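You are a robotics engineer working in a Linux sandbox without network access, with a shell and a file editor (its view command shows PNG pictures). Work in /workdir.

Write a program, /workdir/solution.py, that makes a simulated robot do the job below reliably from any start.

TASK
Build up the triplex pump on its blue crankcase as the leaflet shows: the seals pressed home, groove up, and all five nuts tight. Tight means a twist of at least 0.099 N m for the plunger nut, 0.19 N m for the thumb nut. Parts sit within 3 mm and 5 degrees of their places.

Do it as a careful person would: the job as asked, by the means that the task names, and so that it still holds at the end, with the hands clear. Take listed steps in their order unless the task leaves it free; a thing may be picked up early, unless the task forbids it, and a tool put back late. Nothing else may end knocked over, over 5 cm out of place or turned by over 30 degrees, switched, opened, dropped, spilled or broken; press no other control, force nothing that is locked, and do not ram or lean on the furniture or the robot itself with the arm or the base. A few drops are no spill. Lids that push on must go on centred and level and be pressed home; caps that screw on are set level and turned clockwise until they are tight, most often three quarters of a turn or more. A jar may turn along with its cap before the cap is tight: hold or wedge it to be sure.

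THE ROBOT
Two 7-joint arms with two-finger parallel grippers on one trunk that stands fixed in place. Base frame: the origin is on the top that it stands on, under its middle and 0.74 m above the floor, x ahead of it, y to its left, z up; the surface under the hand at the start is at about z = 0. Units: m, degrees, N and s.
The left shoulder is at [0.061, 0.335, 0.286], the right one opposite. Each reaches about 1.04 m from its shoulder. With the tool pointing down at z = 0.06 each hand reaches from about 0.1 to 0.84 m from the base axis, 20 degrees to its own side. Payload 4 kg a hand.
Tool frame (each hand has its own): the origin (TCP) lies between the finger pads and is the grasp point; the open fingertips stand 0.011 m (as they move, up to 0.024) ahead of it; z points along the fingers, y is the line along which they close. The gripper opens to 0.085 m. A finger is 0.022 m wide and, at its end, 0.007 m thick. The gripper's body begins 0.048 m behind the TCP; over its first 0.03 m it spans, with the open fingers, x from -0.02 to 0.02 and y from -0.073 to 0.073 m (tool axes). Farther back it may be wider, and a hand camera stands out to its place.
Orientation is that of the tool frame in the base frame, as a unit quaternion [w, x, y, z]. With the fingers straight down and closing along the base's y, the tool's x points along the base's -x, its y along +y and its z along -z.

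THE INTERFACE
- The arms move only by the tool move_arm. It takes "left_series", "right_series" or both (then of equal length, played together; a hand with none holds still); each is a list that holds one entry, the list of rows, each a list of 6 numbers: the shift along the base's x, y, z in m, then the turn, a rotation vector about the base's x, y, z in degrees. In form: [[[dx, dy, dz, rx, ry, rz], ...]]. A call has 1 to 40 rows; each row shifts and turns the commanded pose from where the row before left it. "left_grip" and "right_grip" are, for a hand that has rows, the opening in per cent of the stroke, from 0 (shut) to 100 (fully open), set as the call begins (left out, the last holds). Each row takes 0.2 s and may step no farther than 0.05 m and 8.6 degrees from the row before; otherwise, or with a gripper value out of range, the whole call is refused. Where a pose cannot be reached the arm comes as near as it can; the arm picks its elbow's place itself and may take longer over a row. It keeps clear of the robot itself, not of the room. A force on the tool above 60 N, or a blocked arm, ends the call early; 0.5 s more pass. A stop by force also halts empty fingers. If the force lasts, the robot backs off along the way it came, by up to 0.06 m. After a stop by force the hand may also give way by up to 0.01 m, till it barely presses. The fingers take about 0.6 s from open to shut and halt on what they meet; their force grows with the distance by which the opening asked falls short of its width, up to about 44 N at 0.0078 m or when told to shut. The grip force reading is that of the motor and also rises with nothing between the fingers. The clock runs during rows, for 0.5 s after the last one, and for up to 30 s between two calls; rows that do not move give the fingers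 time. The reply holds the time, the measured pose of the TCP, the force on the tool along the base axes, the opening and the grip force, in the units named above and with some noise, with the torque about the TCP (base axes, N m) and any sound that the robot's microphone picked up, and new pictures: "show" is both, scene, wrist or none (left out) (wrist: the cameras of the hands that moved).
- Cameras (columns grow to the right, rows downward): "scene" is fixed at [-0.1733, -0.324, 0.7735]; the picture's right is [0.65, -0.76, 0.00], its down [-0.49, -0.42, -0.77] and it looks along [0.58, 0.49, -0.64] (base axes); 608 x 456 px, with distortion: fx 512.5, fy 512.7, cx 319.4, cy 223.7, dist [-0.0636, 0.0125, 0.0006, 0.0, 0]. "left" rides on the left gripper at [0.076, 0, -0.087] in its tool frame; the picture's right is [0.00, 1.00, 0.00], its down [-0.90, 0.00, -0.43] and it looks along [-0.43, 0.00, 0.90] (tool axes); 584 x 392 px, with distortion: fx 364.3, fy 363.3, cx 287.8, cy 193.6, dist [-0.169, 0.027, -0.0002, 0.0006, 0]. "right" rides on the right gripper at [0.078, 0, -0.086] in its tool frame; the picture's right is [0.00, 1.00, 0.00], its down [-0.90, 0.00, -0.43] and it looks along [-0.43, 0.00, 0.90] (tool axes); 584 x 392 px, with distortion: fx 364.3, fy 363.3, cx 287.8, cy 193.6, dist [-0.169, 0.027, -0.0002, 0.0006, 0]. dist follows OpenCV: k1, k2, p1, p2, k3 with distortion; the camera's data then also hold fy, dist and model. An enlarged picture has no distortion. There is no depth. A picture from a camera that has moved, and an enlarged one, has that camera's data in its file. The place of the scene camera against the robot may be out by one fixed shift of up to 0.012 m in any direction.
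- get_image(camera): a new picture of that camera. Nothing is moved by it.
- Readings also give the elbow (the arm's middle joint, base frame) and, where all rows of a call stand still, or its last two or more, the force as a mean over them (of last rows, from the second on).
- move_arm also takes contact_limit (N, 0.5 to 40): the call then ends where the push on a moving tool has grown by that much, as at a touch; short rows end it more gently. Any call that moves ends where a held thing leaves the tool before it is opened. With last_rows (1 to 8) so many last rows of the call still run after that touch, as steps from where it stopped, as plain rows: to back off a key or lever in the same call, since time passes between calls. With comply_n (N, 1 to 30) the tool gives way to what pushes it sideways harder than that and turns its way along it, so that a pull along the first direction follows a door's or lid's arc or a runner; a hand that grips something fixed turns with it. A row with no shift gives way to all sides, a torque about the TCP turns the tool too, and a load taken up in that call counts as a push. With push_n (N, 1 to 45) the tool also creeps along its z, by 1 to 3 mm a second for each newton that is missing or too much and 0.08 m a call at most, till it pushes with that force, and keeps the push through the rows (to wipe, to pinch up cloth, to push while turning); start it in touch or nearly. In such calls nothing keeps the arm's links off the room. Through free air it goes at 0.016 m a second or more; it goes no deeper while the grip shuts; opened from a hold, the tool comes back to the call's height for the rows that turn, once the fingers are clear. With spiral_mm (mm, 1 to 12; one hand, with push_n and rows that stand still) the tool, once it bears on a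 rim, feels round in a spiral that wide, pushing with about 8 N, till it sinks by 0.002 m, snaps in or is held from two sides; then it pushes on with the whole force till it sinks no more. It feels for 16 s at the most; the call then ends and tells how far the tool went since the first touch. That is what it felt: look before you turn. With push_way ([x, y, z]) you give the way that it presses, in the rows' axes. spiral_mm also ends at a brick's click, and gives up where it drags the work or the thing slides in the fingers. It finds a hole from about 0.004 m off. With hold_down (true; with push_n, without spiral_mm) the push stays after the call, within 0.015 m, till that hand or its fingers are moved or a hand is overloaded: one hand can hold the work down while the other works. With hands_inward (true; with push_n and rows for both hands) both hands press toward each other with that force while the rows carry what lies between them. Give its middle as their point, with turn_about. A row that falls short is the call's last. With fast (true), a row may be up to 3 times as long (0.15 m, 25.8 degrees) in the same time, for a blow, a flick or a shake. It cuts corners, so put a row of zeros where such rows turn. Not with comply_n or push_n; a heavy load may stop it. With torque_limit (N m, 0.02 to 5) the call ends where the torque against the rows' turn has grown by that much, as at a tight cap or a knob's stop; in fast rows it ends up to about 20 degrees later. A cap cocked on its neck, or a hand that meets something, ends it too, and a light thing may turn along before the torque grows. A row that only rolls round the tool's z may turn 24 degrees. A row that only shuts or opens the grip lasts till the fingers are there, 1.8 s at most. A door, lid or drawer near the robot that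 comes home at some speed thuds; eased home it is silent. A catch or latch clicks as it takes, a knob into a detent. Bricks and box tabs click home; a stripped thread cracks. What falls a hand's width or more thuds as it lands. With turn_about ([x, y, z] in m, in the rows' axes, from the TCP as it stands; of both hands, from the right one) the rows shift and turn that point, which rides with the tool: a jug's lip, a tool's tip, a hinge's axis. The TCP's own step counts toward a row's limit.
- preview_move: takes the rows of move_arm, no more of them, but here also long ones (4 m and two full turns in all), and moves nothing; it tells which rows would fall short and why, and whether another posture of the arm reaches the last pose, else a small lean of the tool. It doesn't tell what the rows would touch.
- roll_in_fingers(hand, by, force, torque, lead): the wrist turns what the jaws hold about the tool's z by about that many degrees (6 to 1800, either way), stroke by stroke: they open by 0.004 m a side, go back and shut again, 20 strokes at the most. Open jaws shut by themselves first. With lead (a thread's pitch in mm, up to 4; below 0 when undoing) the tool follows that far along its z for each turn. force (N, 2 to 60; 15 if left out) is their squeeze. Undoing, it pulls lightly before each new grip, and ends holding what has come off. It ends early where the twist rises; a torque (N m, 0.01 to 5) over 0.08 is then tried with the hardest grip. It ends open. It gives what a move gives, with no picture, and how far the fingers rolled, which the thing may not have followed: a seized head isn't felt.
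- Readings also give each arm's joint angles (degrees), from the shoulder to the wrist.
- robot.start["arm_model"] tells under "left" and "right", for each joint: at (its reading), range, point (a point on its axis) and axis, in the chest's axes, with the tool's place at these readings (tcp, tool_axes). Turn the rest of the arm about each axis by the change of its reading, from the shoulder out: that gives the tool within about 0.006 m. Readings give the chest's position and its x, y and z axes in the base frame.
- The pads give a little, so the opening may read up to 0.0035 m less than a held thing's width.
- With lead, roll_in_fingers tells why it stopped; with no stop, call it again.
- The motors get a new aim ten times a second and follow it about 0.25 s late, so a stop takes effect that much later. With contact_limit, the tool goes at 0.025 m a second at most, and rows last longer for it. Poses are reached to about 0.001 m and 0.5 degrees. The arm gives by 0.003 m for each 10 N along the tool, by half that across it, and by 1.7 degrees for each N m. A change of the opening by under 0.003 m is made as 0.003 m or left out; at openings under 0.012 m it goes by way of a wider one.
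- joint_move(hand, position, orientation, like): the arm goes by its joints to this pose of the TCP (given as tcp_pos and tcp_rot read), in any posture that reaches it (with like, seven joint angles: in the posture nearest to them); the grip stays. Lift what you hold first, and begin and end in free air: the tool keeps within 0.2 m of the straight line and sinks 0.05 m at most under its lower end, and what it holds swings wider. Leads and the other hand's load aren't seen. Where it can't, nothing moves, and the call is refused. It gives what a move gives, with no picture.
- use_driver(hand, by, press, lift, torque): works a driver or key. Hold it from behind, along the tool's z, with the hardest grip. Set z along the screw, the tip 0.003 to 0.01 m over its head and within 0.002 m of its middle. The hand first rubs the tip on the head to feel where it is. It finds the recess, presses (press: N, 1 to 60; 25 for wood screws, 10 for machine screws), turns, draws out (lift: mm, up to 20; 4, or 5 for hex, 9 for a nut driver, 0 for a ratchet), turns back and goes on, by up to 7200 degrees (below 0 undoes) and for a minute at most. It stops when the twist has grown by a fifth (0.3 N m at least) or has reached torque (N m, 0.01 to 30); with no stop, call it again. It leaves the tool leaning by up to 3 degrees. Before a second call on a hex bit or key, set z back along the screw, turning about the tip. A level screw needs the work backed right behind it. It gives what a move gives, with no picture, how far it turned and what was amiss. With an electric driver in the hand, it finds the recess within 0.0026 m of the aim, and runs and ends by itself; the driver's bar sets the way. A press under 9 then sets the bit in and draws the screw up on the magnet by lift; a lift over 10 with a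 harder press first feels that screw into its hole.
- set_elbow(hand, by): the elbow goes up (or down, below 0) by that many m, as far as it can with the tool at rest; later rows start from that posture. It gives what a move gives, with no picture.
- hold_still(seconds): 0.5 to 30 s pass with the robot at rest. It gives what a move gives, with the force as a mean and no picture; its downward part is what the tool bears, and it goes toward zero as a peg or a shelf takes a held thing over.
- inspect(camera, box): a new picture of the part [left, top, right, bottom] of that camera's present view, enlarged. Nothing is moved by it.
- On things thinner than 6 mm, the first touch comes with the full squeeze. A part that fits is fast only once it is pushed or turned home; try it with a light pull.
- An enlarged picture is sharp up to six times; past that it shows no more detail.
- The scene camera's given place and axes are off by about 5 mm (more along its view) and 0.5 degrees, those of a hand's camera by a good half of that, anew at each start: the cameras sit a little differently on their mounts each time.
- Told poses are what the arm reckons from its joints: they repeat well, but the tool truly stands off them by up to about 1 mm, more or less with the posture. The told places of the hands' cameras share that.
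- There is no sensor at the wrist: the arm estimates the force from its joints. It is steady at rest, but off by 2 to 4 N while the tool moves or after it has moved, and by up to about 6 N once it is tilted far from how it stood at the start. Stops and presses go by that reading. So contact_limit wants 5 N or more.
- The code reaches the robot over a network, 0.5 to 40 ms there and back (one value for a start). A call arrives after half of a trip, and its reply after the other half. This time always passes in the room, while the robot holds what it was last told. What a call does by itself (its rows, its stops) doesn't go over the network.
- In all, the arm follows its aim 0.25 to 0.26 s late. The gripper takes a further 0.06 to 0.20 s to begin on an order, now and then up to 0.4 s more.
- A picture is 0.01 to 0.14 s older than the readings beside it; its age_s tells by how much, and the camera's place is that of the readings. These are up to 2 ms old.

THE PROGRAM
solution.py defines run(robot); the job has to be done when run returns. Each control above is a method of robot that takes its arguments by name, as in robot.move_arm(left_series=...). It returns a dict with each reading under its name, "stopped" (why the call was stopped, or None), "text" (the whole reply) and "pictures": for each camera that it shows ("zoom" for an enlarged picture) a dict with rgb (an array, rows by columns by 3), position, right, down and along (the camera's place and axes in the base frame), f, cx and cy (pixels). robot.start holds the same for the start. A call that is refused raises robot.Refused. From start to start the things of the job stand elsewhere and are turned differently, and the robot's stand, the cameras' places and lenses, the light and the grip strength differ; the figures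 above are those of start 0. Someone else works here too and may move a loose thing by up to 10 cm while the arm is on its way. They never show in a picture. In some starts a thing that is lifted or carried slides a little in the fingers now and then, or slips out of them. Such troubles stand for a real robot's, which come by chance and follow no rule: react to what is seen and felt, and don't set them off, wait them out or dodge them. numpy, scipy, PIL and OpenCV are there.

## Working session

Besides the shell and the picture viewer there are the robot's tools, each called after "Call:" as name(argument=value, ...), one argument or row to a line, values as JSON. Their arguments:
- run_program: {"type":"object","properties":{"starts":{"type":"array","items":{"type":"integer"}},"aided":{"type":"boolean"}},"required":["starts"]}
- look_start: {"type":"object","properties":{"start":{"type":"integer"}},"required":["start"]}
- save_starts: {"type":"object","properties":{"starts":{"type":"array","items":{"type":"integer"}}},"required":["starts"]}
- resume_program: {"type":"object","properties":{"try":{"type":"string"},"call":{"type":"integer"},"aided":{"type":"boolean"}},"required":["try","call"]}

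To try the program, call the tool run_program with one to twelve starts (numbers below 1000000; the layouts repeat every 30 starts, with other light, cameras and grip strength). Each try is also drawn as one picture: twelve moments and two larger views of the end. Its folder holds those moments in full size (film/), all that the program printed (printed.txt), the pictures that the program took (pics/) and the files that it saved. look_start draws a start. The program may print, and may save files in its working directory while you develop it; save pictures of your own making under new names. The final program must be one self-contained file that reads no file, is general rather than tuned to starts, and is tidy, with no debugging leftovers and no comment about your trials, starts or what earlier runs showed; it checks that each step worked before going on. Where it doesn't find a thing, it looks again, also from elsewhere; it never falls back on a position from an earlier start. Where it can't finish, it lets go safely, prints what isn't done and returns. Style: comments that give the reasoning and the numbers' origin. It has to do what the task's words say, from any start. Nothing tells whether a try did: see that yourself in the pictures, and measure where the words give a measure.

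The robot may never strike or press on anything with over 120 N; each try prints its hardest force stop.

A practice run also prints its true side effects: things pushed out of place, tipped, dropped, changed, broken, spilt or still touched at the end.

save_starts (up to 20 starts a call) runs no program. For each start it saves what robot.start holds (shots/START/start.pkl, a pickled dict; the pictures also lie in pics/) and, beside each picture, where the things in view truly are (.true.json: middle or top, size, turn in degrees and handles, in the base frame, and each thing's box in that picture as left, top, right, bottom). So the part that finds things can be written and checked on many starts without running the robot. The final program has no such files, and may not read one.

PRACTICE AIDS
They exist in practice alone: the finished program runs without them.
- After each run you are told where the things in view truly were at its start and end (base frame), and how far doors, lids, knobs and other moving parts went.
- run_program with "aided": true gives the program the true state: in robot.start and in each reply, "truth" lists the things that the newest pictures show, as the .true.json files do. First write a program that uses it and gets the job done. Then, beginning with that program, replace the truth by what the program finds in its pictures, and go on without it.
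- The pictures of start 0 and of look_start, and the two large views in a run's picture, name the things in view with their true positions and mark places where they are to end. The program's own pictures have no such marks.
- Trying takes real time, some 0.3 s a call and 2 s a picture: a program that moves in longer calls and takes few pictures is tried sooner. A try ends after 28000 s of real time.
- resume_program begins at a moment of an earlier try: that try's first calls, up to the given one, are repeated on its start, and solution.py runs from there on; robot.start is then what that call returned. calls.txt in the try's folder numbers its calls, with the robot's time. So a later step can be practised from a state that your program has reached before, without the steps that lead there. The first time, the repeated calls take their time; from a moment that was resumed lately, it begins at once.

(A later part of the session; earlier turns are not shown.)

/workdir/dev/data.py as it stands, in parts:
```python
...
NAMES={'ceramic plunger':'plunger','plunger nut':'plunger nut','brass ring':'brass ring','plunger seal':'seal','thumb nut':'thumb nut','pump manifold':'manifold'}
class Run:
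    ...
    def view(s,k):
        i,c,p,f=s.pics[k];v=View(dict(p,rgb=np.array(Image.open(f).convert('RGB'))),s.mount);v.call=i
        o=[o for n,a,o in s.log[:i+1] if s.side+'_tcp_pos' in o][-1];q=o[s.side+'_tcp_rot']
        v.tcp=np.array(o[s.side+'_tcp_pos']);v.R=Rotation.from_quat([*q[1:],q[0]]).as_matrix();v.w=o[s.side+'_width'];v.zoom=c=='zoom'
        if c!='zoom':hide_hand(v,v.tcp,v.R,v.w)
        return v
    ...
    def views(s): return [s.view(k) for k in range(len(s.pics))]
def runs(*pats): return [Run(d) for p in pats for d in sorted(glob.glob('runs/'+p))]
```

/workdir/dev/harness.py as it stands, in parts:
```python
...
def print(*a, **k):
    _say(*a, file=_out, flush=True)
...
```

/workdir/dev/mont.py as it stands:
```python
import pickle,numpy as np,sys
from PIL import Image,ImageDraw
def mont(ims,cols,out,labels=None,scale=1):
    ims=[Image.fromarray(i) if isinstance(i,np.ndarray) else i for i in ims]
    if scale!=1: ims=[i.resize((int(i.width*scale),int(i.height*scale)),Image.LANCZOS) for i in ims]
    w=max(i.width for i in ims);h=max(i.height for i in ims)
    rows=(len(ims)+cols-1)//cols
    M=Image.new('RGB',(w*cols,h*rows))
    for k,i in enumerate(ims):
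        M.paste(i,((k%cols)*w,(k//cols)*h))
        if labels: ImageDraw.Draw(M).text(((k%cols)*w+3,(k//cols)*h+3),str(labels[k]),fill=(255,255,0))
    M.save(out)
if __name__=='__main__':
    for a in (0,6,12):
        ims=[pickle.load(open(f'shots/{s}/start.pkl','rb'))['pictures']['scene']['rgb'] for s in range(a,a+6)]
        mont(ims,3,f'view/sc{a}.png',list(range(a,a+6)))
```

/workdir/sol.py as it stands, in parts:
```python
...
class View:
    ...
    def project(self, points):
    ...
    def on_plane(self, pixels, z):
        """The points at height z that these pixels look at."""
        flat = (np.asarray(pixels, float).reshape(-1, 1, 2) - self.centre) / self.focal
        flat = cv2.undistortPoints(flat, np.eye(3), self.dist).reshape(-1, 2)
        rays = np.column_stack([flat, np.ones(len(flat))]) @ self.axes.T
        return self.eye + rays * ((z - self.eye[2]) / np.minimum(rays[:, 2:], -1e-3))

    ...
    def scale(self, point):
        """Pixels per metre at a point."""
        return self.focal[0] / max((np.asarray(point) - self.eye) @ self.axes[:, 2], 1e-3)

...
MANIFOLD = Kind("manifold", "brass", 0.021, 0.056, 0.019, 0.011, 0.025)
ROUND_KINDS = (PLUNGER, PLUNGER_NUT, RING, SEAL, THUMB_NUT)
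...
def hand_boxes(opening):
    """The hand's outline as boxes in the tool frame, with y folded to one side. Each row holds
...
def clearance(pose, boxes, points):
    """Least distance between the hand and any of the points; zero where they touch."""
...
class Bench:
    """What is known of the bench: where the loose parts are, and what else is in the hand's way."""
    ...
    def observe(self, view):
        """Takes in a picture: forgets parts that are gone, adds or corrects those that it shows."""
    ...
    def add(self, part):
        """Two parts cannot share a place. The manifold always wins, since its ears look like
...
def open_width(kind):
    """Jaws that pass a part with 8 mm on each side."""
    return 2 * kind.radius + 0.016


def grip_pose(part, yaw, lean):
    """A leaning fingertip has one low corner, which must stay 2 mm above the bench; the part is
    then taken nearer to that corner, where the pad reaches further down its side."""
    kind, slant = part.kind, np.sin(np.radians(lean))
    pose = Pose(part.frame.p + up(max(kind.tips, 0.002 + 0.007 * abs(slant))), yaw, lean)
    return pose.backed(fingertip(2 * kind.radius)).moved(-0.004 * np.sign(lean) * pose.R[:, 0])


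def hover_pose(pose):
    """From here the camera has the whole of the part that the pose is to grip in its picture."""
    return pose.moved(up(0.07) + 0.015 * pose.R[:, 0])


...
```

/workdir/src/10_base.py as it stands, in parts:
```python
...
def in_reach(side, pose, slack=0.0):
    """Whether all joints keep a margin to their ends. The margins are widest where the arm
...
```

View /workdir/view/a.png

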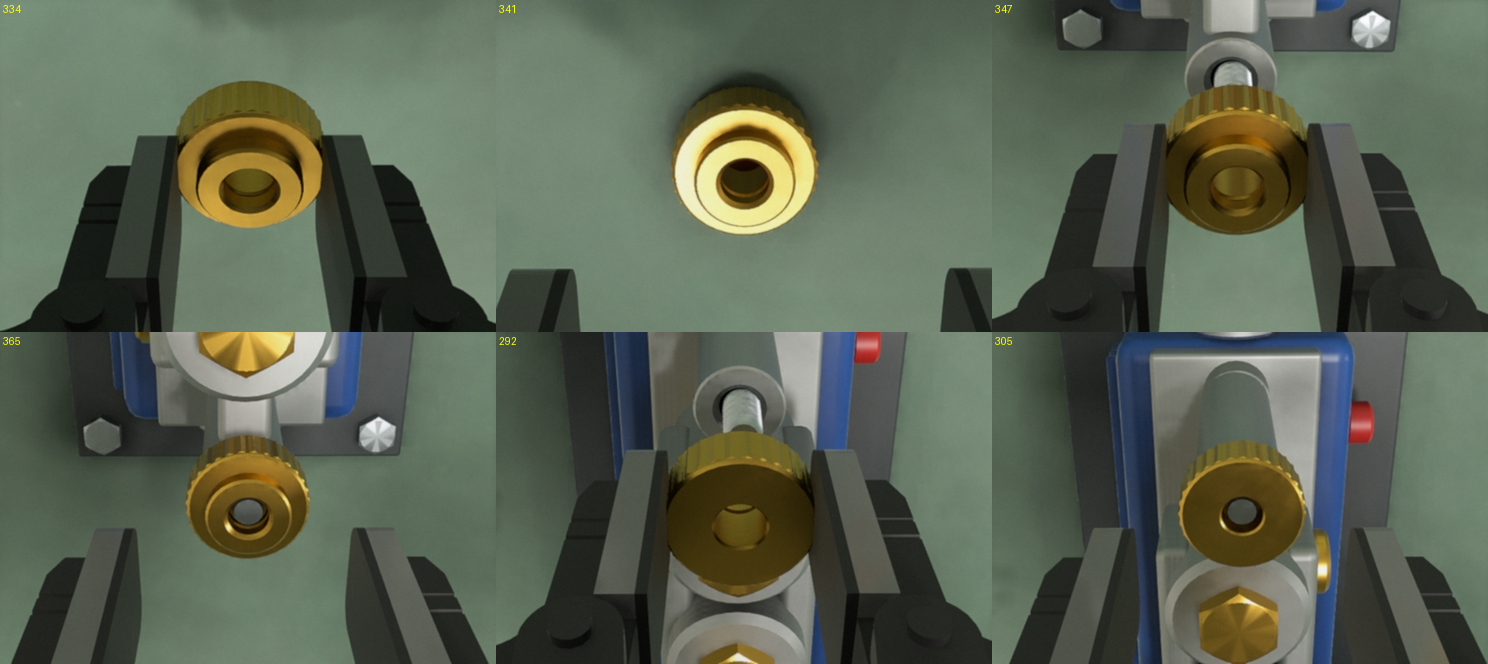

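```bash
cd /workdir && awk '/#179 /,/#245 /' runs/012_start4/debug.txt | grep -v 'l1 t\|r1 t' | cut -c1-215 | sed 's/the force on the tool changed.*//; s/; the commanded.*//' | head -70
```

```text
   #179 move_ r3 t840.2 p[ 0.4791 -0.5151  0.0655] F[ 0.8 -1.4 -0.5] Tz-0.03 w0.0291 q[-29  38  -8 102   7  40  -3] 
   #180 move_ r13 t843.4 p[ 0.4464 -0.2886  0.159 ] F[ 1.6 -0.3  1. ] Tz-0.08 w0.0291 q[  0  22  -8 110   4  49 -54] 
hold brass ring [ 0.5403  0.     25.3197] 0.02 -> [-0.3116 -1.3444 25.3461] 3.06 share 0.5959595959595959
   #183 move_ r40 t852.0 p[ 0.4458 -0.2895  0.0733] F[-1.1 -1.8  1. ] Tz0.07 w0.0291 q[  2  31  -6 116   6  33 -56] stopped in row 40 (right hand): 
lowered brass ring -0.04 high -0.0
   #185 move_ r5 t854.8 p[ 0.447 -0.289  0.165] F[ 1.3 -0.2  0.2] Tz-0.19 w0.0459 q[  0  21  -7 110   3  49 -54] 
   #188 move_ r23 t860.0 p[ 0.6026 -0.2578  0.0955] F[-0.4 -1.1  0.2] Tz0.14 w0.0459 q[-11  50 -35  81  31  60  60] 
locate brass ring [ 0.5995 -0.2731 -0.    ] -9.776620528438248e-13 moved [-0.0972 -0.897  -0.0266] score 0.9434539675712585 share 0.6767676767676768 270.0 0.0
   #191 move_ r17 t864.6 p[ 0.6005 -0.2725  0.025 ] F[ 0.1 -1.4  1.5] Tz-0.16 w0.0459 q[-12  55 -33  84  35  51  58] 
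   #193 move_ r3 t867.4 p[ 0.6002 -0.2729  0.0647] F[ 0.5 -1.  -0.7] Tz-0.02 w0.0291 q[-13  52 -35  83  33  56  59] 
   #194 move_ r24 t868.6 p[ 0.6003 -0.2728  0.1587] F[ 0.2 -0.9 -0.2] Tz0.07 w0.0 q[-14  45 -38  78  28  67  63] stopped in row 4 (right hand): the held thing left the tool
SHORT [ 0.1814 -0.0112 -0.0007]
TROUBLE the hand did not get where it should: stopped in row 4 (right hand): the held thing left the tool
   #197 move_ r14 t873.2 p[ 0.6739 -0.4497  0.3101] F[ 1.3 -0.4  0.7] Tz-0.06 w0.0853 q[-42  48 -45  51   4  80  71] 
   #199 move_ r12 t876.5 p[ 0.4588 -0.6073  0.3098] F[ 1.2 -0.8  0.8] Tz0.02 w0.0853 q[-83  20 -43  95 -14  55  66] 
   #201 move_ r11 t879.5 p[ 0.2506 -0.4508  0.3104] F[ 1.1 -1.9  1.4] Tz0.06 w0.0853 q[-122    0  -54  114  -23   85  133] 
   #203 move_ r16 t886.1 p[ 0.1954 -0.1412  0.3101] F[ 1.5 -1.9 -0.6] Tz-0.13 w0.0853 q[-127   10 -176  115    1   75  -34] 
   #205 move_ r9 t888.7 p[0.222  0.0063 0.3101] F[ 1.  -0.8  1.1] Tz-0.1 w0.0853 q[ -94   -1 -176  113   33   58  -83] 
   #207 move_ r12 t891.9 p[ 0.4406 -0.163   0.3097] F[1.9 1.2 1. ] Tz-0.12 w0.0853 q[-101  -12 -135  104   23   57  -76] 
   #209 move_ r17 t896.7 p[ 0.2363 -0.3193  0.0919] F[ 0.3 -0.7  0.8] Tz-0.05 w0.0465 q[-144  -35 -127  131  -26   54   37] 
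locate brass ring [ 0.2156 -0.3181 -0.    ] -2.727339869600243e-13 moved [-2.0878  0.3248 -0.0397] score 0.9569639563560486 share 0.6868686868686869 180.0 24.0
   #212 move_ r15 t900.9 p[ 0.2206 -0.3184  0.0281] F[ 1.6 -1.6  1.4] Tz-0.33 w0.0465 q[-151  -44 -136  136  -38   42   47] 
   #214 move_ r3 t903.6 p[ 0.2214 -0.3182  0.0686] F[ 0.5 -0.7 -1.1] Tz-0.27 w0.0301 q[-146  -37 -130  135  -29   48   40] 
   #215 set_e r t905.7 p[ 0.2213 -0.3186  0.0685] F[ 0.6  0.1 -0.5] Tz-0.08 w0.0301 q[-173  -29 -167  136   -6   40   11] 
   #216 move_ r10 t908.2 p[ 0.3536 -0.4386  0.0784] F[-0.5 -0.6  0.3] Tz-0.22 w0.0301 q[-168  -45 -134  107  -21   62   44] 
hold brass ring [ 6.7893 -0.     27.867 ] 23.77 -> [ 5.1091 -0.5006 29.0343] 22.9 share 0.7575757575757576
   #219 move_ r4 t909.6 p[ 0.3531 -0.4384  0.0438] F[ 1.1 -0.9  1.7] Tz-0.11 w0.0301 q[-167  -50 -133  108  -27   59   48] 
   #220 move_ r21 t913.5 p[ 0.3537 -0.4389  0.0282] F[ 0.4 -0.7  1.5] Tz-0.06 w0.0301 q[-168  -52 -134  108  -29   58   49] stopped in row 17 (right hand): 
set down [ 0.0433 -0.5566  0.012 ]
   #222 move_ r3 t915.5 p[ 0.3534 -0.4383  0.079 ] F[ 0.1 -0.3 -0.4] Tz-0.33 w0.0456 q[-165  -47 -130  107  -25   64   48] 
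   #223 set_e r t916.9 p[ 0.3534 -0.4387  0.0785] F[-0.4 -0.4  0.3] Tz-0.19 w0.0456 q[-175  -41 -146  108  -13   59   35] 
   #224 move_ r9 t919.2 p[ 0.3626 -0.4431  0.096 ] F[ 0.6 -0.5  0.1] Tz-0.16 w0.0456 q[-164  -32 -124  125  -40   43   47] 
locate brass ring [ 0.3483 -0.438  -0.    ] -1.6760435250472113e-12 moved [-0.4892  0.52   -0.0246] score 1.0 share 0.7070707070707071 160.0 0.0
   #227 move_ r16 t923.6 p[ 0.3482 -0.4376  0.0255] F[ 1.  -1.6  1.3] Tz0.08 w0.0456 q[-166  -44 -125  131  -65   39   70] 
   #229 move_ r3 t926.1 p[ 0.348  -0.4374  0.0656] F[-1.4 -1.4  0.1] Tz-0.15 w0.0257 q[-161  -40 -118  130  -55   44   62] 
   #230 set_e r t927.6 p[ 0.348  -0.4374  0.0654] F[-0.1 -1.1  0.8] Tz-0.44 w0.0 q[-174  -31 -139  130  -40   32   46] 
   #231 move_ r12 t928.2 p[ 0.3475 -0.4371  0.0721] F[-0.7 -0.1 -0.8] Tz-0.32 w0.0 q[-173  -30 -138  130  -38   33   45] stopped in row 1 (right hand): the held thing left the tool
SHORT [-0.0708 -0.1761 -0.0879]
TROUBLE the hand did not get where it should: stopped in row 1 (right hand): the held thing left the tool
   #232 move_ r5 t929.7 p[ 0.3473 -0.4375  0.1603] F[ 0.5 -0.4  0.4] Tz-0.21 w0.0456 q[-155  -22 -116  123  -26   50   34] 
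   #234 set_e r t931.3 p[ 0.3472 -0.4376  0.1599] F[0.  0.7 0.5] Tz-0.15 w0.0456 q[-168  -16 -136  123  -16   46   23] 
   #235 move_ r16 t935.0 p[ 0.6487 -0.3872  0.3101] F[0.7 0.6 1.9] Tz-0.14 w0.0853 q[-152  -26 -131   88  -27   45   13] 
   #237 move_ r11 t938.1 p[ 0.4843 -0.5453  0.3104] F[2.  0.1 1.8] Tz-0.11 w0.0853 q[-139  -25 -100  102  -16   46  -19] 
   #239 set_e r t940.1 p[ 0.4846 -0.5458  0.31  ] F[-0.2  0.2  1.4] Tz0.03 w0.0853 q[-152  -15 -123  102    6   44  -38] 
   #240 move_ r12 t943.2 p[ 0.2917 -0.3503  0.31  ] F[ 1.5 -0.4  1.1] Tz-0.04 w0.0853 q[ -85  -17  -90  111   11   80 -112] 
   #242 set_e r t944.8 p[ 0.2921 -0.3503  0.3099] F[-0.1  0.1  0.7] Tz0.22 w0.0853 q[ -93   -8 -108  111   19   82 -124] 
   #243 move_ r21 t949.5 p[ 0.1963 -0.1417  0.3097] F[ 1.9 -2.   2.1] Tz-0.12 w0.0853 q[ -38   26 -120  113   23   81  -73] 
   #245 set_e r t951.3 p[ 0.1962 -0.1415  0.3099] F[ 0.  -1.2  0.2] Tz-0.22 w0.0853 q[ -62   15 -128  114   12   76  -54] 
```

```bash
cd /workdir && cat > dev/t14.py <<'E'
from data import *
for r in runs(*sys.argv[1:]):
    print(r.d)
    for k,(i,c,p,f) in enumerate(r.pics):
        if c!='zoom':continue
        o=[o for n,a,o in r.log[:i+1] if r.side+'_tcp_pos' in o][-1];q=o[r.side+'_tcp_rot'];tcp=np.array(o[r.side+'_tcp_pos']);R=Rotation.from_quat([*q[1:],q[0]]).as_matrix()
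        if o[r.side+'_finger_force']<10:continue
        T=[t for t in r.log[i][2].get('truth',[]) if t['name'] in NAMES and np.linalg.norm(np.array(t['centre'])-tcp)<.04]
        for t in T: print(f"{i}:{NAMES[t['name']][-6:]}",((np.array(t['centre'])-tcp)@R*1000).round(0).astype(int),t['tilt'],end='; ')
    print()
E
python3 dev/t14.py '012*'; python3 - <<'E'
import pickle
L=pickle.load(open('/workdir/runs/012_start4/log.pkl','rb'));seen=set()
for i,(n,a,o) in enumerate(L):
    for t in o.get('truth',[]):
        k=(*t['centre'],t['tilt'])
        if t['name']=='brass ring' and k not in seen: seen.add(k);print(i,k,end='; ')
E
```

```text
runs/012_start0
39:lunger [ 1  1 22] 0; 53:lunger [ 3  1 22] 0; 66:lunger [ 1  1 22] 1; 80:lunger [ 5  1 22] 1; 93:lunger [-1  0 21] 0; 107:er nut [-1  1 21] 0; 127:er nut [-1  0 21] 1; 149:er nut [ 0  1 22] 0; 171:s ring [ 0  0 21] 0; 185:s ring [ 1  0 20] 0; 199:s ring [ 2  1 21] 0; 212:s ring [ 1  0 20] 1; 226:seal [ 0  1 21] 0; 243:seal [ 4  1 21] 1; 261:seal [-3  0 21] 1; 278:nifold [ 0  0 19] 0; 292:mb nut [-1  1 23] 0; 334:mb nut [ 3  0 23] 179; 347:mb nut [ 1  1 23] 180; 
runs/012_start1
40:lunger [ 1  0 21] 0; 54:lunger [ 4  0 21] 0; 67:lunger [ 2  0 22] 0; 81:lunger [ 5  0 21] 0; 94:lunger [ 0 -1 22] 0; 108:er nut [ 1  0 21] 0; 130:er nut [ 1  0 22] 0; 153:er nut [ 0  0 21] 0; 175:s ring [-4  0 20] 0; 189:s ring [ 6  0 20] 0; 202:s ring [ 1  0 20] 0; 216:s ring [ 4  0 23] 0; 229:s ring [ 0  0 20] 0; 243:seal [ 0  0 20] 0; 260:seal [ 2  0 21] 0; 276:seal [ 0  0 20] 0; 292:nifold [-1  0 19] 0; 306:mb nut [ 1  0 24] 0; 328:mb nut [ 1  1 23] 0; 
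runs/012_start13
38:lunger [-1  0 21] 0; 52:lunger [ 1 -1 22] 0; 66:lunger [ 4  0 21] 0; 79:lunger [ 0  0 22] 0; 93:er nut [ 0 -1 21] 0; 113:er nut [ 0  0 22] 1; 137:er nut [ 5  0 21] 0; 150:er nut [ 0  0 22] 0; 170:s ring [ 1  0 20] 0; 184:s ring [ 0 -1 20] 0; 198:s ring [ 0  0 20] 0; 212:seal [ 0  0 21] 0; 227:seal [ 0  0 22] 0; 
runs/012_start4
39:lunger [-1 -1 22] 0; 53:lunger [-2  0 20] 0; 69:lunger [ 1  0 23] 0; 82:lunger [-1  0 23] 0; 96:er nut [-2 -1 21] 0; 118:er nut [-1  0 19] 0; 140:er nut [-1  0 21] 1; 182:s ring [-1  0 20] 0; 218:s ring [ 4 -1 24] 0; 259:s ring [-1  0 20] 180; 
0 (0.598, -0.273, 0.005, 0); 0 (0.477, -0.517, 0.005, 0); 0 (0.215, -0.319, 0.005, 0); 158 (0.478, -0.516, 0.005, 0); 159 (0.479, -0.516, 0.005, 0); 178 (0.479, -0.515, 0.005, 0); 179 (0.479, -0.515, 0.045, 0); 180 (0.446, -0.288, 0.139, 0); 183 (0.446, -0.289, 0.053, 0); 192 (0.601, -0.273, 0.005, 0); 193 (0.6, -0.273, 0.045, 0); 194 (0.563, -0.235, 0.015, 86); 195 (0.561, -0.178, 0.015, 90); 213 (0.215, -0.318, 0.005, 0); 214 (0.215, -0.318, 0.045, 0); 216 (0.348, -0.438, 0.055, 0); 219 (0.347, -0.438, 0.02, 0); 220 (0.348, -0.439, 0.005, 0); 228 (0.348, -0.437, 0.005, 0); 229 (0.351, -0.43, 0.015, 92); 230 (0.36, -0.412, 0.005, 180); 254 (0.36, -0.411, 0.005, 180); 255 (0.36, -0.411, 0.044, 180); 256 (0.36, -0.412, 0.044, 180); 257 (0.418, -0.26, 0.139, 180); 260 (0.418, -0.261, 0.053, 180); 
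```

```bash
cd /workdir && grep '^hold\|^lowered\|^locate' runs/012_start4/debug.txt | head -22 | cut -c1-150; python3 - <<'E'
import pickle
for s,calls in ((4,(50,51,115,116,158,159,178,179,192,193,194,228,229,230)),(0,(310,311))):
  L=pickle.load(open(f'/workdir/runs/012_start{s}/log.pkl','rb'));h='right' if s==4 else 'left'
  for i in calls:
    n,a,o=L[i];print(i,n,o.get('t'),o.get(h+'_tcp_pos'),o.get(h+'_width'),o.get(h+'_finger_force'),[(t['centre'],t['tilt']) for t in o.get('truth',[]) if abs(t['centre'][0]-o[h+'_tcp_pos'][0])+abs(t['centre'][1]-o[h+'_tcp_pos'][1])<.03],[x for x in o['text'].split('\n') if x.startswith('heard')])
E
```

```text
locate plunger [ 0.2697 -0.1546  0.    ] 0.0 moved [0.1683 0.4518 0.0035] score 0.9731111526489258 share 0.5922330097087378 200.0 0.0
hold plunger [ 0.9979 -0.     41.9937] 0.21 -> [ 8.3698  0.0506 46.2224] -0.99 share 0.23300970873786409
lowered plunger -0.04 high 0.4
locate plunger [ 0.3004  0.0555 -0.    ] -3.2232884969475913e-12 moved [-0.7255  0.6847 -0.004 ] score 0.9452394247055054 share 0.44660194174757284 24
hold plunger [-1.3995  0.     40.804 ] 0.0 -> [-3.0997 -1.2324 42.6088] 1.77 share 0.6116504854368932
lowered plunger 0.0 high 49.1
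locate plunger [ 0.1717 -0.3599  0.    ] 3.350026870130043e-12 moved [ 0.5296 -0.5859  0.0076] score 0.9771456122398376 share 0.5145631067961165 220.0
hold plunger [12.3806 -0.     39.3191] 32.07 -> [11.7479  0.5917 38.8985] 33.05 share 0.8058252427184466
locate plunger [ 0.2974 -0.5257 -0.    ] 0.0 moved [-0.9257  0.0541 -0.0053] score 1.0 share 0.5825242718446602 140.0 0.0
hold plunger [ 0.0331 -0.     42.407 ] 0.08 -> [ 5.3996 -0.6609 39.2404] 1.25 share 0.23300970873786409
lowered plunger 0.04 high -0.0
locate plunger nut [ 0.2956 -0.08    0.    ] 2.6387813601477182e-12 moved [-0.5593  0.1245  0.0111] score 0.9843621850013733 share 0.4827586206896552 
hold plunger nut [-0.6054  0.     27.6871] -0.15 -> [-0.7255 -1.0082 25.3196] -1.95 share 0.5747126436781609
lowered plunger nut -0.04 high 1.7
locate plunger nut [ 0.3511 -0.4635  0.    ] -8.448924098763554e-13 moved [0.9769 0.106  0.0054] score 0.9742727875709534 share 0.6781609195402298 160
hold plunger nut [ 0.2327  0.     27.8956] -0.13 -> [-0.8428 -0.7133 25.1202] -1.23 share 0.4367816091954023
lowered plunger nut 0.0 high -1.8
locate plunger nut [ 0.3505 -0.3622  0.    ] 0.0 moved [0.5599 1.4922 0.0074] score 0.9786982536315918 share 0.5057471264367817 190.0 0.0
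hold plunger nut [-0.0621 -0.     27.7925] -0.23 -> [-1.4493 -1.0604 26.9839] -1.81 share 0.4482758620689655
lowered plunger nut 0.04 high 1.6
locate brass ring [ 0.478 -0.516 -0.   ] 3.493166960921957e-13 moved [-0.4752  1.9083 -0.0263] score 0.9523794651031494 share 0.6868686868686869 160.0
locate brass ring [ 0.4794 -0.5152 -0.    ] 1.0462856715584293e-11 moved [-0.6727  2.0528 -0.02  ] score 0.9276472926139832 share 0.6666666666666666 1
50 move_arm 98.8 [0.3003, 0.0571, 0.0801] 0.017 36.0 [([0.299, 0.056, 0.059], 0)] []
51 move_arm 103.5 [0.4201, -0.2605, 0.1744] 0.017 35.6 [([0.419, -0.259, 0.154], 0)] []
115 move_arm 385.3 [0.3514, -0.4634, 0.068] 0.0155 35.7 [([0.351, -0.463, 0.047], 1)] []
116 move_arm 388.4 [0.4186, -0.2604, 0.1618] 0.0155 35.8 [([0.418, -0.261, 0.068], 0), ([0.418, -0.26, 0.143], 0)] []
158 move_arm 805.2 [0.4776, -0.5159, 0.025] 0.0291 35.9 [([0.478, -0.516, 0.005], 0)] []
159 move_arm 806.4 [0.4779, -0.5154, 0.0645] 0.0 26.4 [([0.479, -0.516, 0.005], 0)] []
178 move_arm 839.1 [0.4789, -0.515, 0.0253] 0.0291 35.6 [([0.479, -0.515, 0.005], 0)] []
179 move_arm 840.2 [0.4791, -0.5151, 0.0655] 0.0291 35.7 [([0.479, -0.515, 0.045], 0)] []
192 move_arm 866.3 [0.6005, -0.2725, 0.0249] 0.0291 36.2 [([0.601, -0.273, 0.005], 0)] []
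193 move_arm 867.4 [0.6002, -0.2729, 0.0647] 0.0291 36.0 [([0.6, -0.273, 0.045], 0)] []
194 move_arm 868.6 [0.6003, -0.2728, 0.1587] 0.0 26.4 [] []
228 move_arm 925.0 [0.3481, -0.4376, 0.0255] 0.0291 35.7 [([0.348, -0.437, 0.005], 0)] []
229 move_arm 926.1 [0.348, -0.4374, 0.0656] 0.0257 2.6 [([0.351, -0.43, 0.015], 92)] []
230 set_elbow 927.6 [0.348, -0.4374, 0.0654] 0.0 26.3 [] []
310 move_arm 1246.0 [0.1684, 0.5303, 0.0314] 0.0252 43.7 [([0.169, 0.53, 0.007], 1)] []
311 move_arm 1247.1 [0.1678, 0.5305, 0.072] 0.0 35.0 [] []
```

```bash
cd /workdir && cat > dev/t15.py <<'E'
from data import *
r=Run('012_start13');B=Bench(r.case);tgt=np.array([.276,.19,0])
for v in r.views():
    if v.zoom or v.w<.03 : continue
    if v.call>240:break
    B.observe(v)
    near=[(p.kind.name,round(p.score,2),p.frame.p[:2].round(3)) for p in B.parts if np.linalg.norm(p.frame.p-tgt)<.02]
    if v.call<34 or v.call>228: print(v.call,near)
p=[p for p in B.parts if np.linalg.norm(p.frame.p-tgt)<.02]
if p:
    p=p[0];bx=hand_boxes(open_width(p.kind))
    for lean in (0,-8,-16,8):
      for yaw in (310,330,350,10,150,170,190):
        g=grip_pose(p,yaw,lean);h=hover_pose(g)
        print(lean,yaw,in_reach(r.side,g),in_reach(r.side,h,.5),[round(clearance(q,bx,X)*1000) for q in (g,h) for X in (B.fixed,B.others)],end=' | ')
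      print()
    print(B.others[np.linalg.norm(B.others-tgt,axis=1)<.08].round(3).tolist())
E
python3 dev/t15.py
```

```text
7 [('seal', 0.79, array([0.276, 0.19 ]))]
9 [('seal', 0.79, array([0.276, 0.19 ]))]
11 [('seal', 0.79, array([0.276, 0.19 ]))]
13 [('seal', 0.79, array([0.277, 0.189]))]
15 [('seal', 0.8, array([0.276, 0.188]))]
17 [('seal', 0.8, array([0.276, 0.188]))]
19 [('seal', 0.8, array([0.276, 0.188]))]
21 [('seal', 0.8, array([0.276, 0.188]))]
23 [('seal', 0.8, array([0.275, 0.189]))]
25 [('seal', 0.8, array([0.275, 0.189]))]
27 [('seal', 0.8, array([0.275, 0.189]))]
29 [('seal', 0.8, array([0.276, 0.188]))]
31 [('seal', 0.8, array([0.276, 0.188]))]
233 [('seal', 0.8, array([0.276, 0.189]))]
236 [('seal', 0.8, array([0.276, 0.189]))]
238 [('seal', 0.8, array([0.276, 0.189]))]
240 [('seal', 0.8, array([0.276, 0.189]))]
0 310 False False [0, 100, 33, 100] | 0 330 False False [0, 100, 39, 100] | 0 350 False False [5, 100, 47, 100] | 0 10 False True [5, 100, 47, 100] | 0 150 False True [0, 100, 26, 100] | 0 170 False True [5, 100, 27, 100] | 0 190 False True [5, 100, 28, 100] | 
-8 310 False False [0, 100, 36, 100] | -8 330 False False [0, 100, 43, 100] | -8 350 False False [8, 100, 51, 100] | -8 10 False True [8, 100, 51, 100] | -8 150 False True [0, 100, 31, 100] | -8 170 False True [3, 100, 32, 100] | -8 190 False True [3, 100, 32, 100] | 
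-16 310 False False [0, 100, 32, 100] | -16 330 False False [0, 100, 44, 100] | -16 350 False False [0, 100, 51, 100] | -16 10 False False [0, 100, 49, 100] | -16 150 False False [0, 100, 34, 100] | -16 170 False False [4, 100, 36, 100] | -16 190 False False [4, 100, 37, 100] | 
8 310 False False [0, 100, 32, 100] | 8 330 False False [0, 100, 30, 100] | 8 350 False False [3, 100, 41, 100] | 8 10 False False [3, 100, 44, 100] | 8 150 True True [0, 100, 25, 100] | 8 170 True True [0, 100, 27, 100] | 8 190 True True [0, 100, 27, 100] | 
[]
```

```bash
cd /workdir && python3 - <<'E'
import pickle
st=pickle.load(open('shots/0/start.pkl','rb'));m=st['arm_model']['left']
print([j['range'] for j in m['joints']] if 'joints' in m else m.keys())
E
cat > dev/t16.py <<'E'
# radial/height edge maps of each kind, from hover zooms (part standing on the bench)
from data import *
import sol
K={k.name:k for k in (*ROUND_KINDS,MANIFOLD)}
def hovers(pats):
    for r in runs(*pats):
        for k,(i,c,p,f) in enumerate(r.pics):
            if c!='zoom':continue
            v=r.view(k)
            aim=v.on_plane([v.size/2],.01)[0]
            T=[t for t in r.log[i][2].get('truth',[]) if t['name'] in NAMES and np.linalg.norm(np.array(t['centre'])-v.tcp)<.11 and np.hypot(*(np.array(t['centre'])-v.tcp)[:2])<.035]
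            if not T:continue
            t=min(T,key=lambda t:np.linalg.norm(v.project(np.array(t['centre']))-v.size/2))
            held=np.linalg.norm(np.array(t['centre'])-v.tcp)<.035
            yield r,v,K[NAMES[t['name']]],t,held
if __name__=='__main__':
    ims=[];lab=[];n={}
    for r,v,kind,t,held in hovers(['012_start[014]']):
        key=(kind.name,held,t['tilt']>90)
        if (not held and t['centre'][2]>.03) or n.get(key,0)>=1 or kind is MANIFOLD:continue
        n[key]=n.get(key,0)+1;c=v.project(np.array(t['centre'])).astype(int);s=int(v.scale(np.array(t['centre']))*.021)
        im=cv2.getRectSubPix(v.rgb,(2*s,2*s),tuple(map(float,c)));ims.append((key,cv2.resize(im,(300,300),interpolation=cv2.INTER_CUBIC)))
    ims.sort(key=lambda x:x[0]);mont([i for k,i in ims],5,'view/a.png',[str(k) for k,i in ims])
E
python3 dev/t16.py
```

```text
dict_keys(['at', 'range', 'point', 'axis', 'slides', 'tcp', 'tool_axes'])
```

View /workdir/view/a.png

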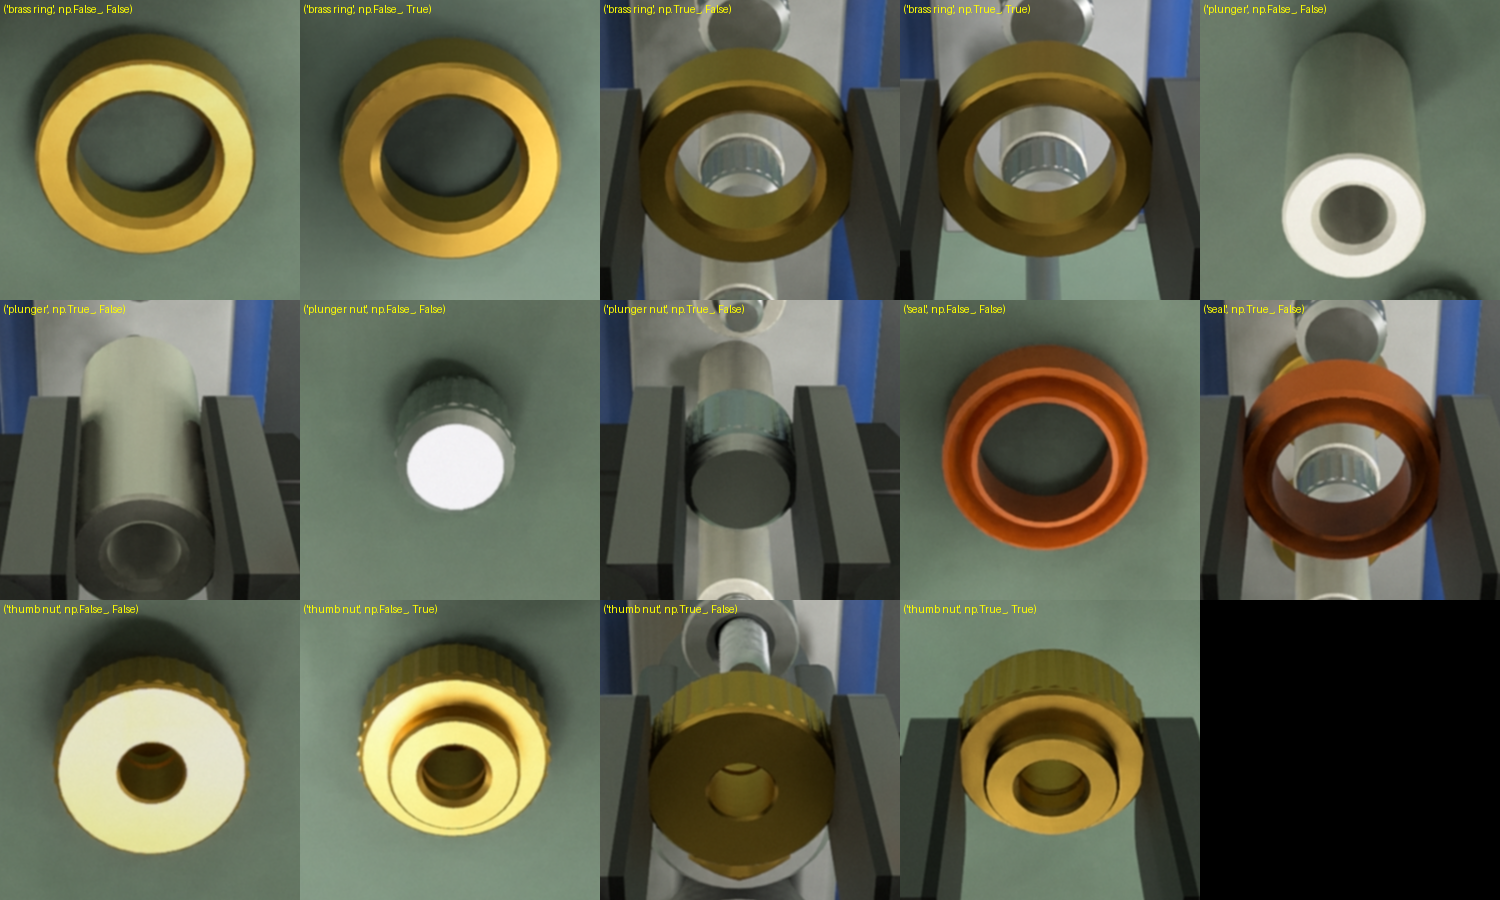

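```bash
cd /workdir && cp -r src /tmp/src_v1 && python3 - <<'E'
import pickle
st=pickle.load(open('shots/0/start.pkl','rb'));print(st['arm_model']['left']['range'])
for s in (0,1,4,13):
    L=pickle.load(open(f'runs/012_start{s}/log.pkl','rb'));print(s,max(max(o.get('left_finger_force',0),o.get('right_finger_force',0)) for n,a,o in L),set(x for n,a,o in L for x in o['text'].split('\n') if x.startswith('heard')),set(k for n,a,o in L for k in o if not k.startswith(('left','right'))))
L=pickle.load(open(f'runs/012_start13/log.pkl','rb'));print(L[121][2]['text'][-200:])
E
```

```text
[[-175.0, 175.0], [-126.0, 126.0], [-175.0, 175.0], [2.0, 145.0], [-175.0, 175.0], [-117.0, 117.0], [-175.0, 175.0]]
0 44.5 {'heard: snap'} {'3.47 times; it has an f, cx and cy of its own', 'stopped in row 39 (left hand)', 'arm_model', 'stopped in row 21 (left hand)', 'stopped in row 12 (left hand)', '2.93 times; it has an f, cx and cy of its own', 'chest axes', '3.37 times; it has an f, cx and cy of its own', '3.44 times; it has an f, cx and cy of its own', '3.36 times; it has an f, cx and cy of its own', '2.52 times; it has an f, cx and cy of its own', 'stopped in row 11 (left hand)', 'the left tool went since the first touch', '2.32 times; it has an f, cx and cy of its own', 'stopped in row 14 (left hand)', 'stopped in row 13 (left hand)', 'heard', '3.11 times; it has an f, cx and cy of its own', '2.28 times; it has an f, cx and cy of its own', '3.25 times; it has an f, cx and cy of its own', '2.29 times; it has an f, cx and cy of its own', '3.10 times; it has an f, cx and cy of its own', '2.98 times; it has an f, cx and cy of its own', 'stopped in row 6 (left hand)', '2.27 times; it has an f, cx and cy of its own', 'stopped in row 3 (left hand)', '2.23 times; it has an f, cx and cy of its own',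 'stopped in row 36 (left hand)', 'truth', '0.81 times; it has an f, cx and cy of its own', '2.30 times; it has an f, cx and cy of its own', 'stopped in row 35 (left hand)', 'taken', 'stopped in row 16 (left hand)', '3.43 times; it has an f, cx and cy of its own', 'stopped in row 2 (left hand)', '2.34 times; it has an f, cx and cy of its own', '2.31 times; it has an f, cx and cy of its own', 'text', '3.45 times; it has an f, cx and cy of its own', '2.92 times; it has an f, cx and cy of its own', 'chest position', 'fingers rolled', '3.46 times; it has an f, cx and cy of its own', 't', 'strokes', 'stopped in row 19 (left hand)', '3.01 times; it has an f, cx and cy of its own', '2.54 times; it has an f, cx and cy of its own', '3.34 times; it has an f, cx and cy of its own', 'stopped in row 24 (left hand)', 'stopped in row 15 (left hand)', 'stopped', 'pictures', 'stopped in row 40 (left hand)'}
1 40.5 {'heard: snap'} {'3.47 times; it has an f, cx and cy of its own', 'stopped in row 39 (left hand)', '2.24 times; it has an f, cx and cy of its own', 'arm_model', 'stopped in row 21 (left hand)', '2.55 times; it has an f, cx and cy of its own', 'chest axes', '2.35 times; it has an f, cx and cy of its own', '3.36 times; it has an f, cx and cy of its own', 'stopped in row 11 (left hand)', '2.32 times; it has an f, cx and cy of its own', '2.94 times; it has an f, cx and cy of its own', 'stopped in row 13 (left hand)', 'heard', '3.50 times; it has an f, cx and cy of its own', 'stopped in row 17 (left hand)', '2.29 times; it has an f, cx and cy of its own', '3.10 times; it has an f, cx and cy of its own', '2.27 times; it has an f, cx and cy of its own', '3.12 times; it has an f, cx and cy of its own', 'stopped in row 36 (left hand)', 'truth', 'stopped in row 38 (left hand)', '0.81 times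; it has an f, cx and cy of its own', '2.30 times; it has an f, cx and cy of its own', 'stopped in row 35 (left hand)', 'taken', 'stopped in row 16 (left hand)', '3.43 times; it has an f, cx and cy of its own', '2.31 times; it has an f, cx and cy of its own', 'text', '3.45 times; it has an f, cx and cy of its own', 'chest position', '3.46 times; it has an f, cx and cy of its own', 'fingers rolled', 't', 'strokes', '3.01 times; it has an f, cx and cy of its own', '3.34 times; it has an f, cx and cy of its own', '3.13 times; it has an f, cx and cy of its own', '2.53 times; it has an f, cx and cy of its own', '3.49 times; it has an f, cx and cy of its own', 'stopped in row 15 (left hand)', 'stopped', 'pictures', 'stopped in row 40 (left hand)'}
4 36.4 set() {'stopped in row 1 (right hand)', '2.42 times; it has an f, cx and cy of its own', '2.99 times; it has an f, cx and cy of its own', 'the right tool went since the first touch', 'arm_model', 'stopped in row 19 (right hand)', 'stopped in row 20 (right hand)', 'chest axes', '2.40 times; it has an f, cx and cy of its own', '2.63 times; it has an f, cx and cy of its own', '2.45 times; it has an f, cx and cy of its own', 'stopped in row 5 (right hand)', '3.23 times; it has an f, cx and cy of its own', '2.64 times; it has an f, cx and cy of its own', 'stopped in row 40 (right hand)', 'truth', 'stopped in row 17 (right hand)', '3.57 times; it has an f, cx and cy of its own', '2.47 times; it has an f, cx and cy of its own', '3.22 times; it has an f, cx and cy of its own', 'stopped in row 3 (right hand)', 'taken', '3.56 times; it has an f, cx and cy of its own', 'text', 'stopped in row 15 (right hand)', '2.41 times; it has an f, cx and cy of its own', 'stopped in row 2 (right hand)', 'chest position', 'fingers rolled', '3.09 times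; it has an f, cx and cy of its own', 't', 'stopped in row 39 (right hand)', 'strokes', '2.43 times; it has an f, cx and cy of its own', '3.01 times; it has an f, cx and cy of its own', 'stopped in row 4 (right hand)', '2.46 times; it has an f, cx and cy of its own', '3.53 times; it has an f, cx and cy of its own', '2.65 times; it has an f, cx and cy of its own', '3.18 times; it has an f, cx and cy of its own', 'stopped', 'pictures'}
13 25.4 {'heard: snap'} {'stopped in row 39 (left hand)', '2.99 times; it has an f, cx and cy of its own', 'arm_model', 'stopped in row 21 (left hand)', 'stopped in row 18 (left hand)', 'chest axes', '2.35 times; it has an f, cx and cy of its own', '2.40 times; it has an f, cx and cy of its own', 'stopped in row 11 (left hand)', '2.61 times; it has an f, cx and cy of its own', '2.97 times; it has an f, cx and cy of its own', '3.31 times; it has an f, cx and cy of its own', 'stopped in row 13 (left hand)', '2.37 times; it has an f, cx and cy of its own', 'heard', '3.50 times; it has an f, cx and cy of its own', '3.20 times; it has an f, cx and cy of its own', '3.17 times; it has an f, cx and cy of its own', '3.04 times; it has an f, cx and cy of its own', '2.36 times; it has an f, cx and cy of its own', 'stopped in row 36 (left hand)', 'truth', '2.34 times; it has an f, cx and cy of its own', 'taken', 'stopped in row 16 (left hand)', '2.59 times; it has an f, cx and cy of its own', 'text', 'chest position', 'fingers rolled', 't', 'strokes', '3.01 times; it has an f, cx and cy of its own', '3.06 times; it has an f, cx and cy of its own', '3.53 times; it has an f, cx and cy of its own', 'stopped in row 15 (left hand)', 'stopped', 'pictures', 'stopped in row 40 (left hand)'}
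 61.9, -2.4, 28.4, 1.7]
right_elbow: [0.033, -0.4361, 0.692]
chest position: [-0.0002, -0.0001, 0.2857]
chest axes: [[1.0, 0.0, 0.0], [0.0, 1.0, 0.0], [0.0, 0.0, 1.0]]
fingers rolled: 398.0
strokes: 8
```

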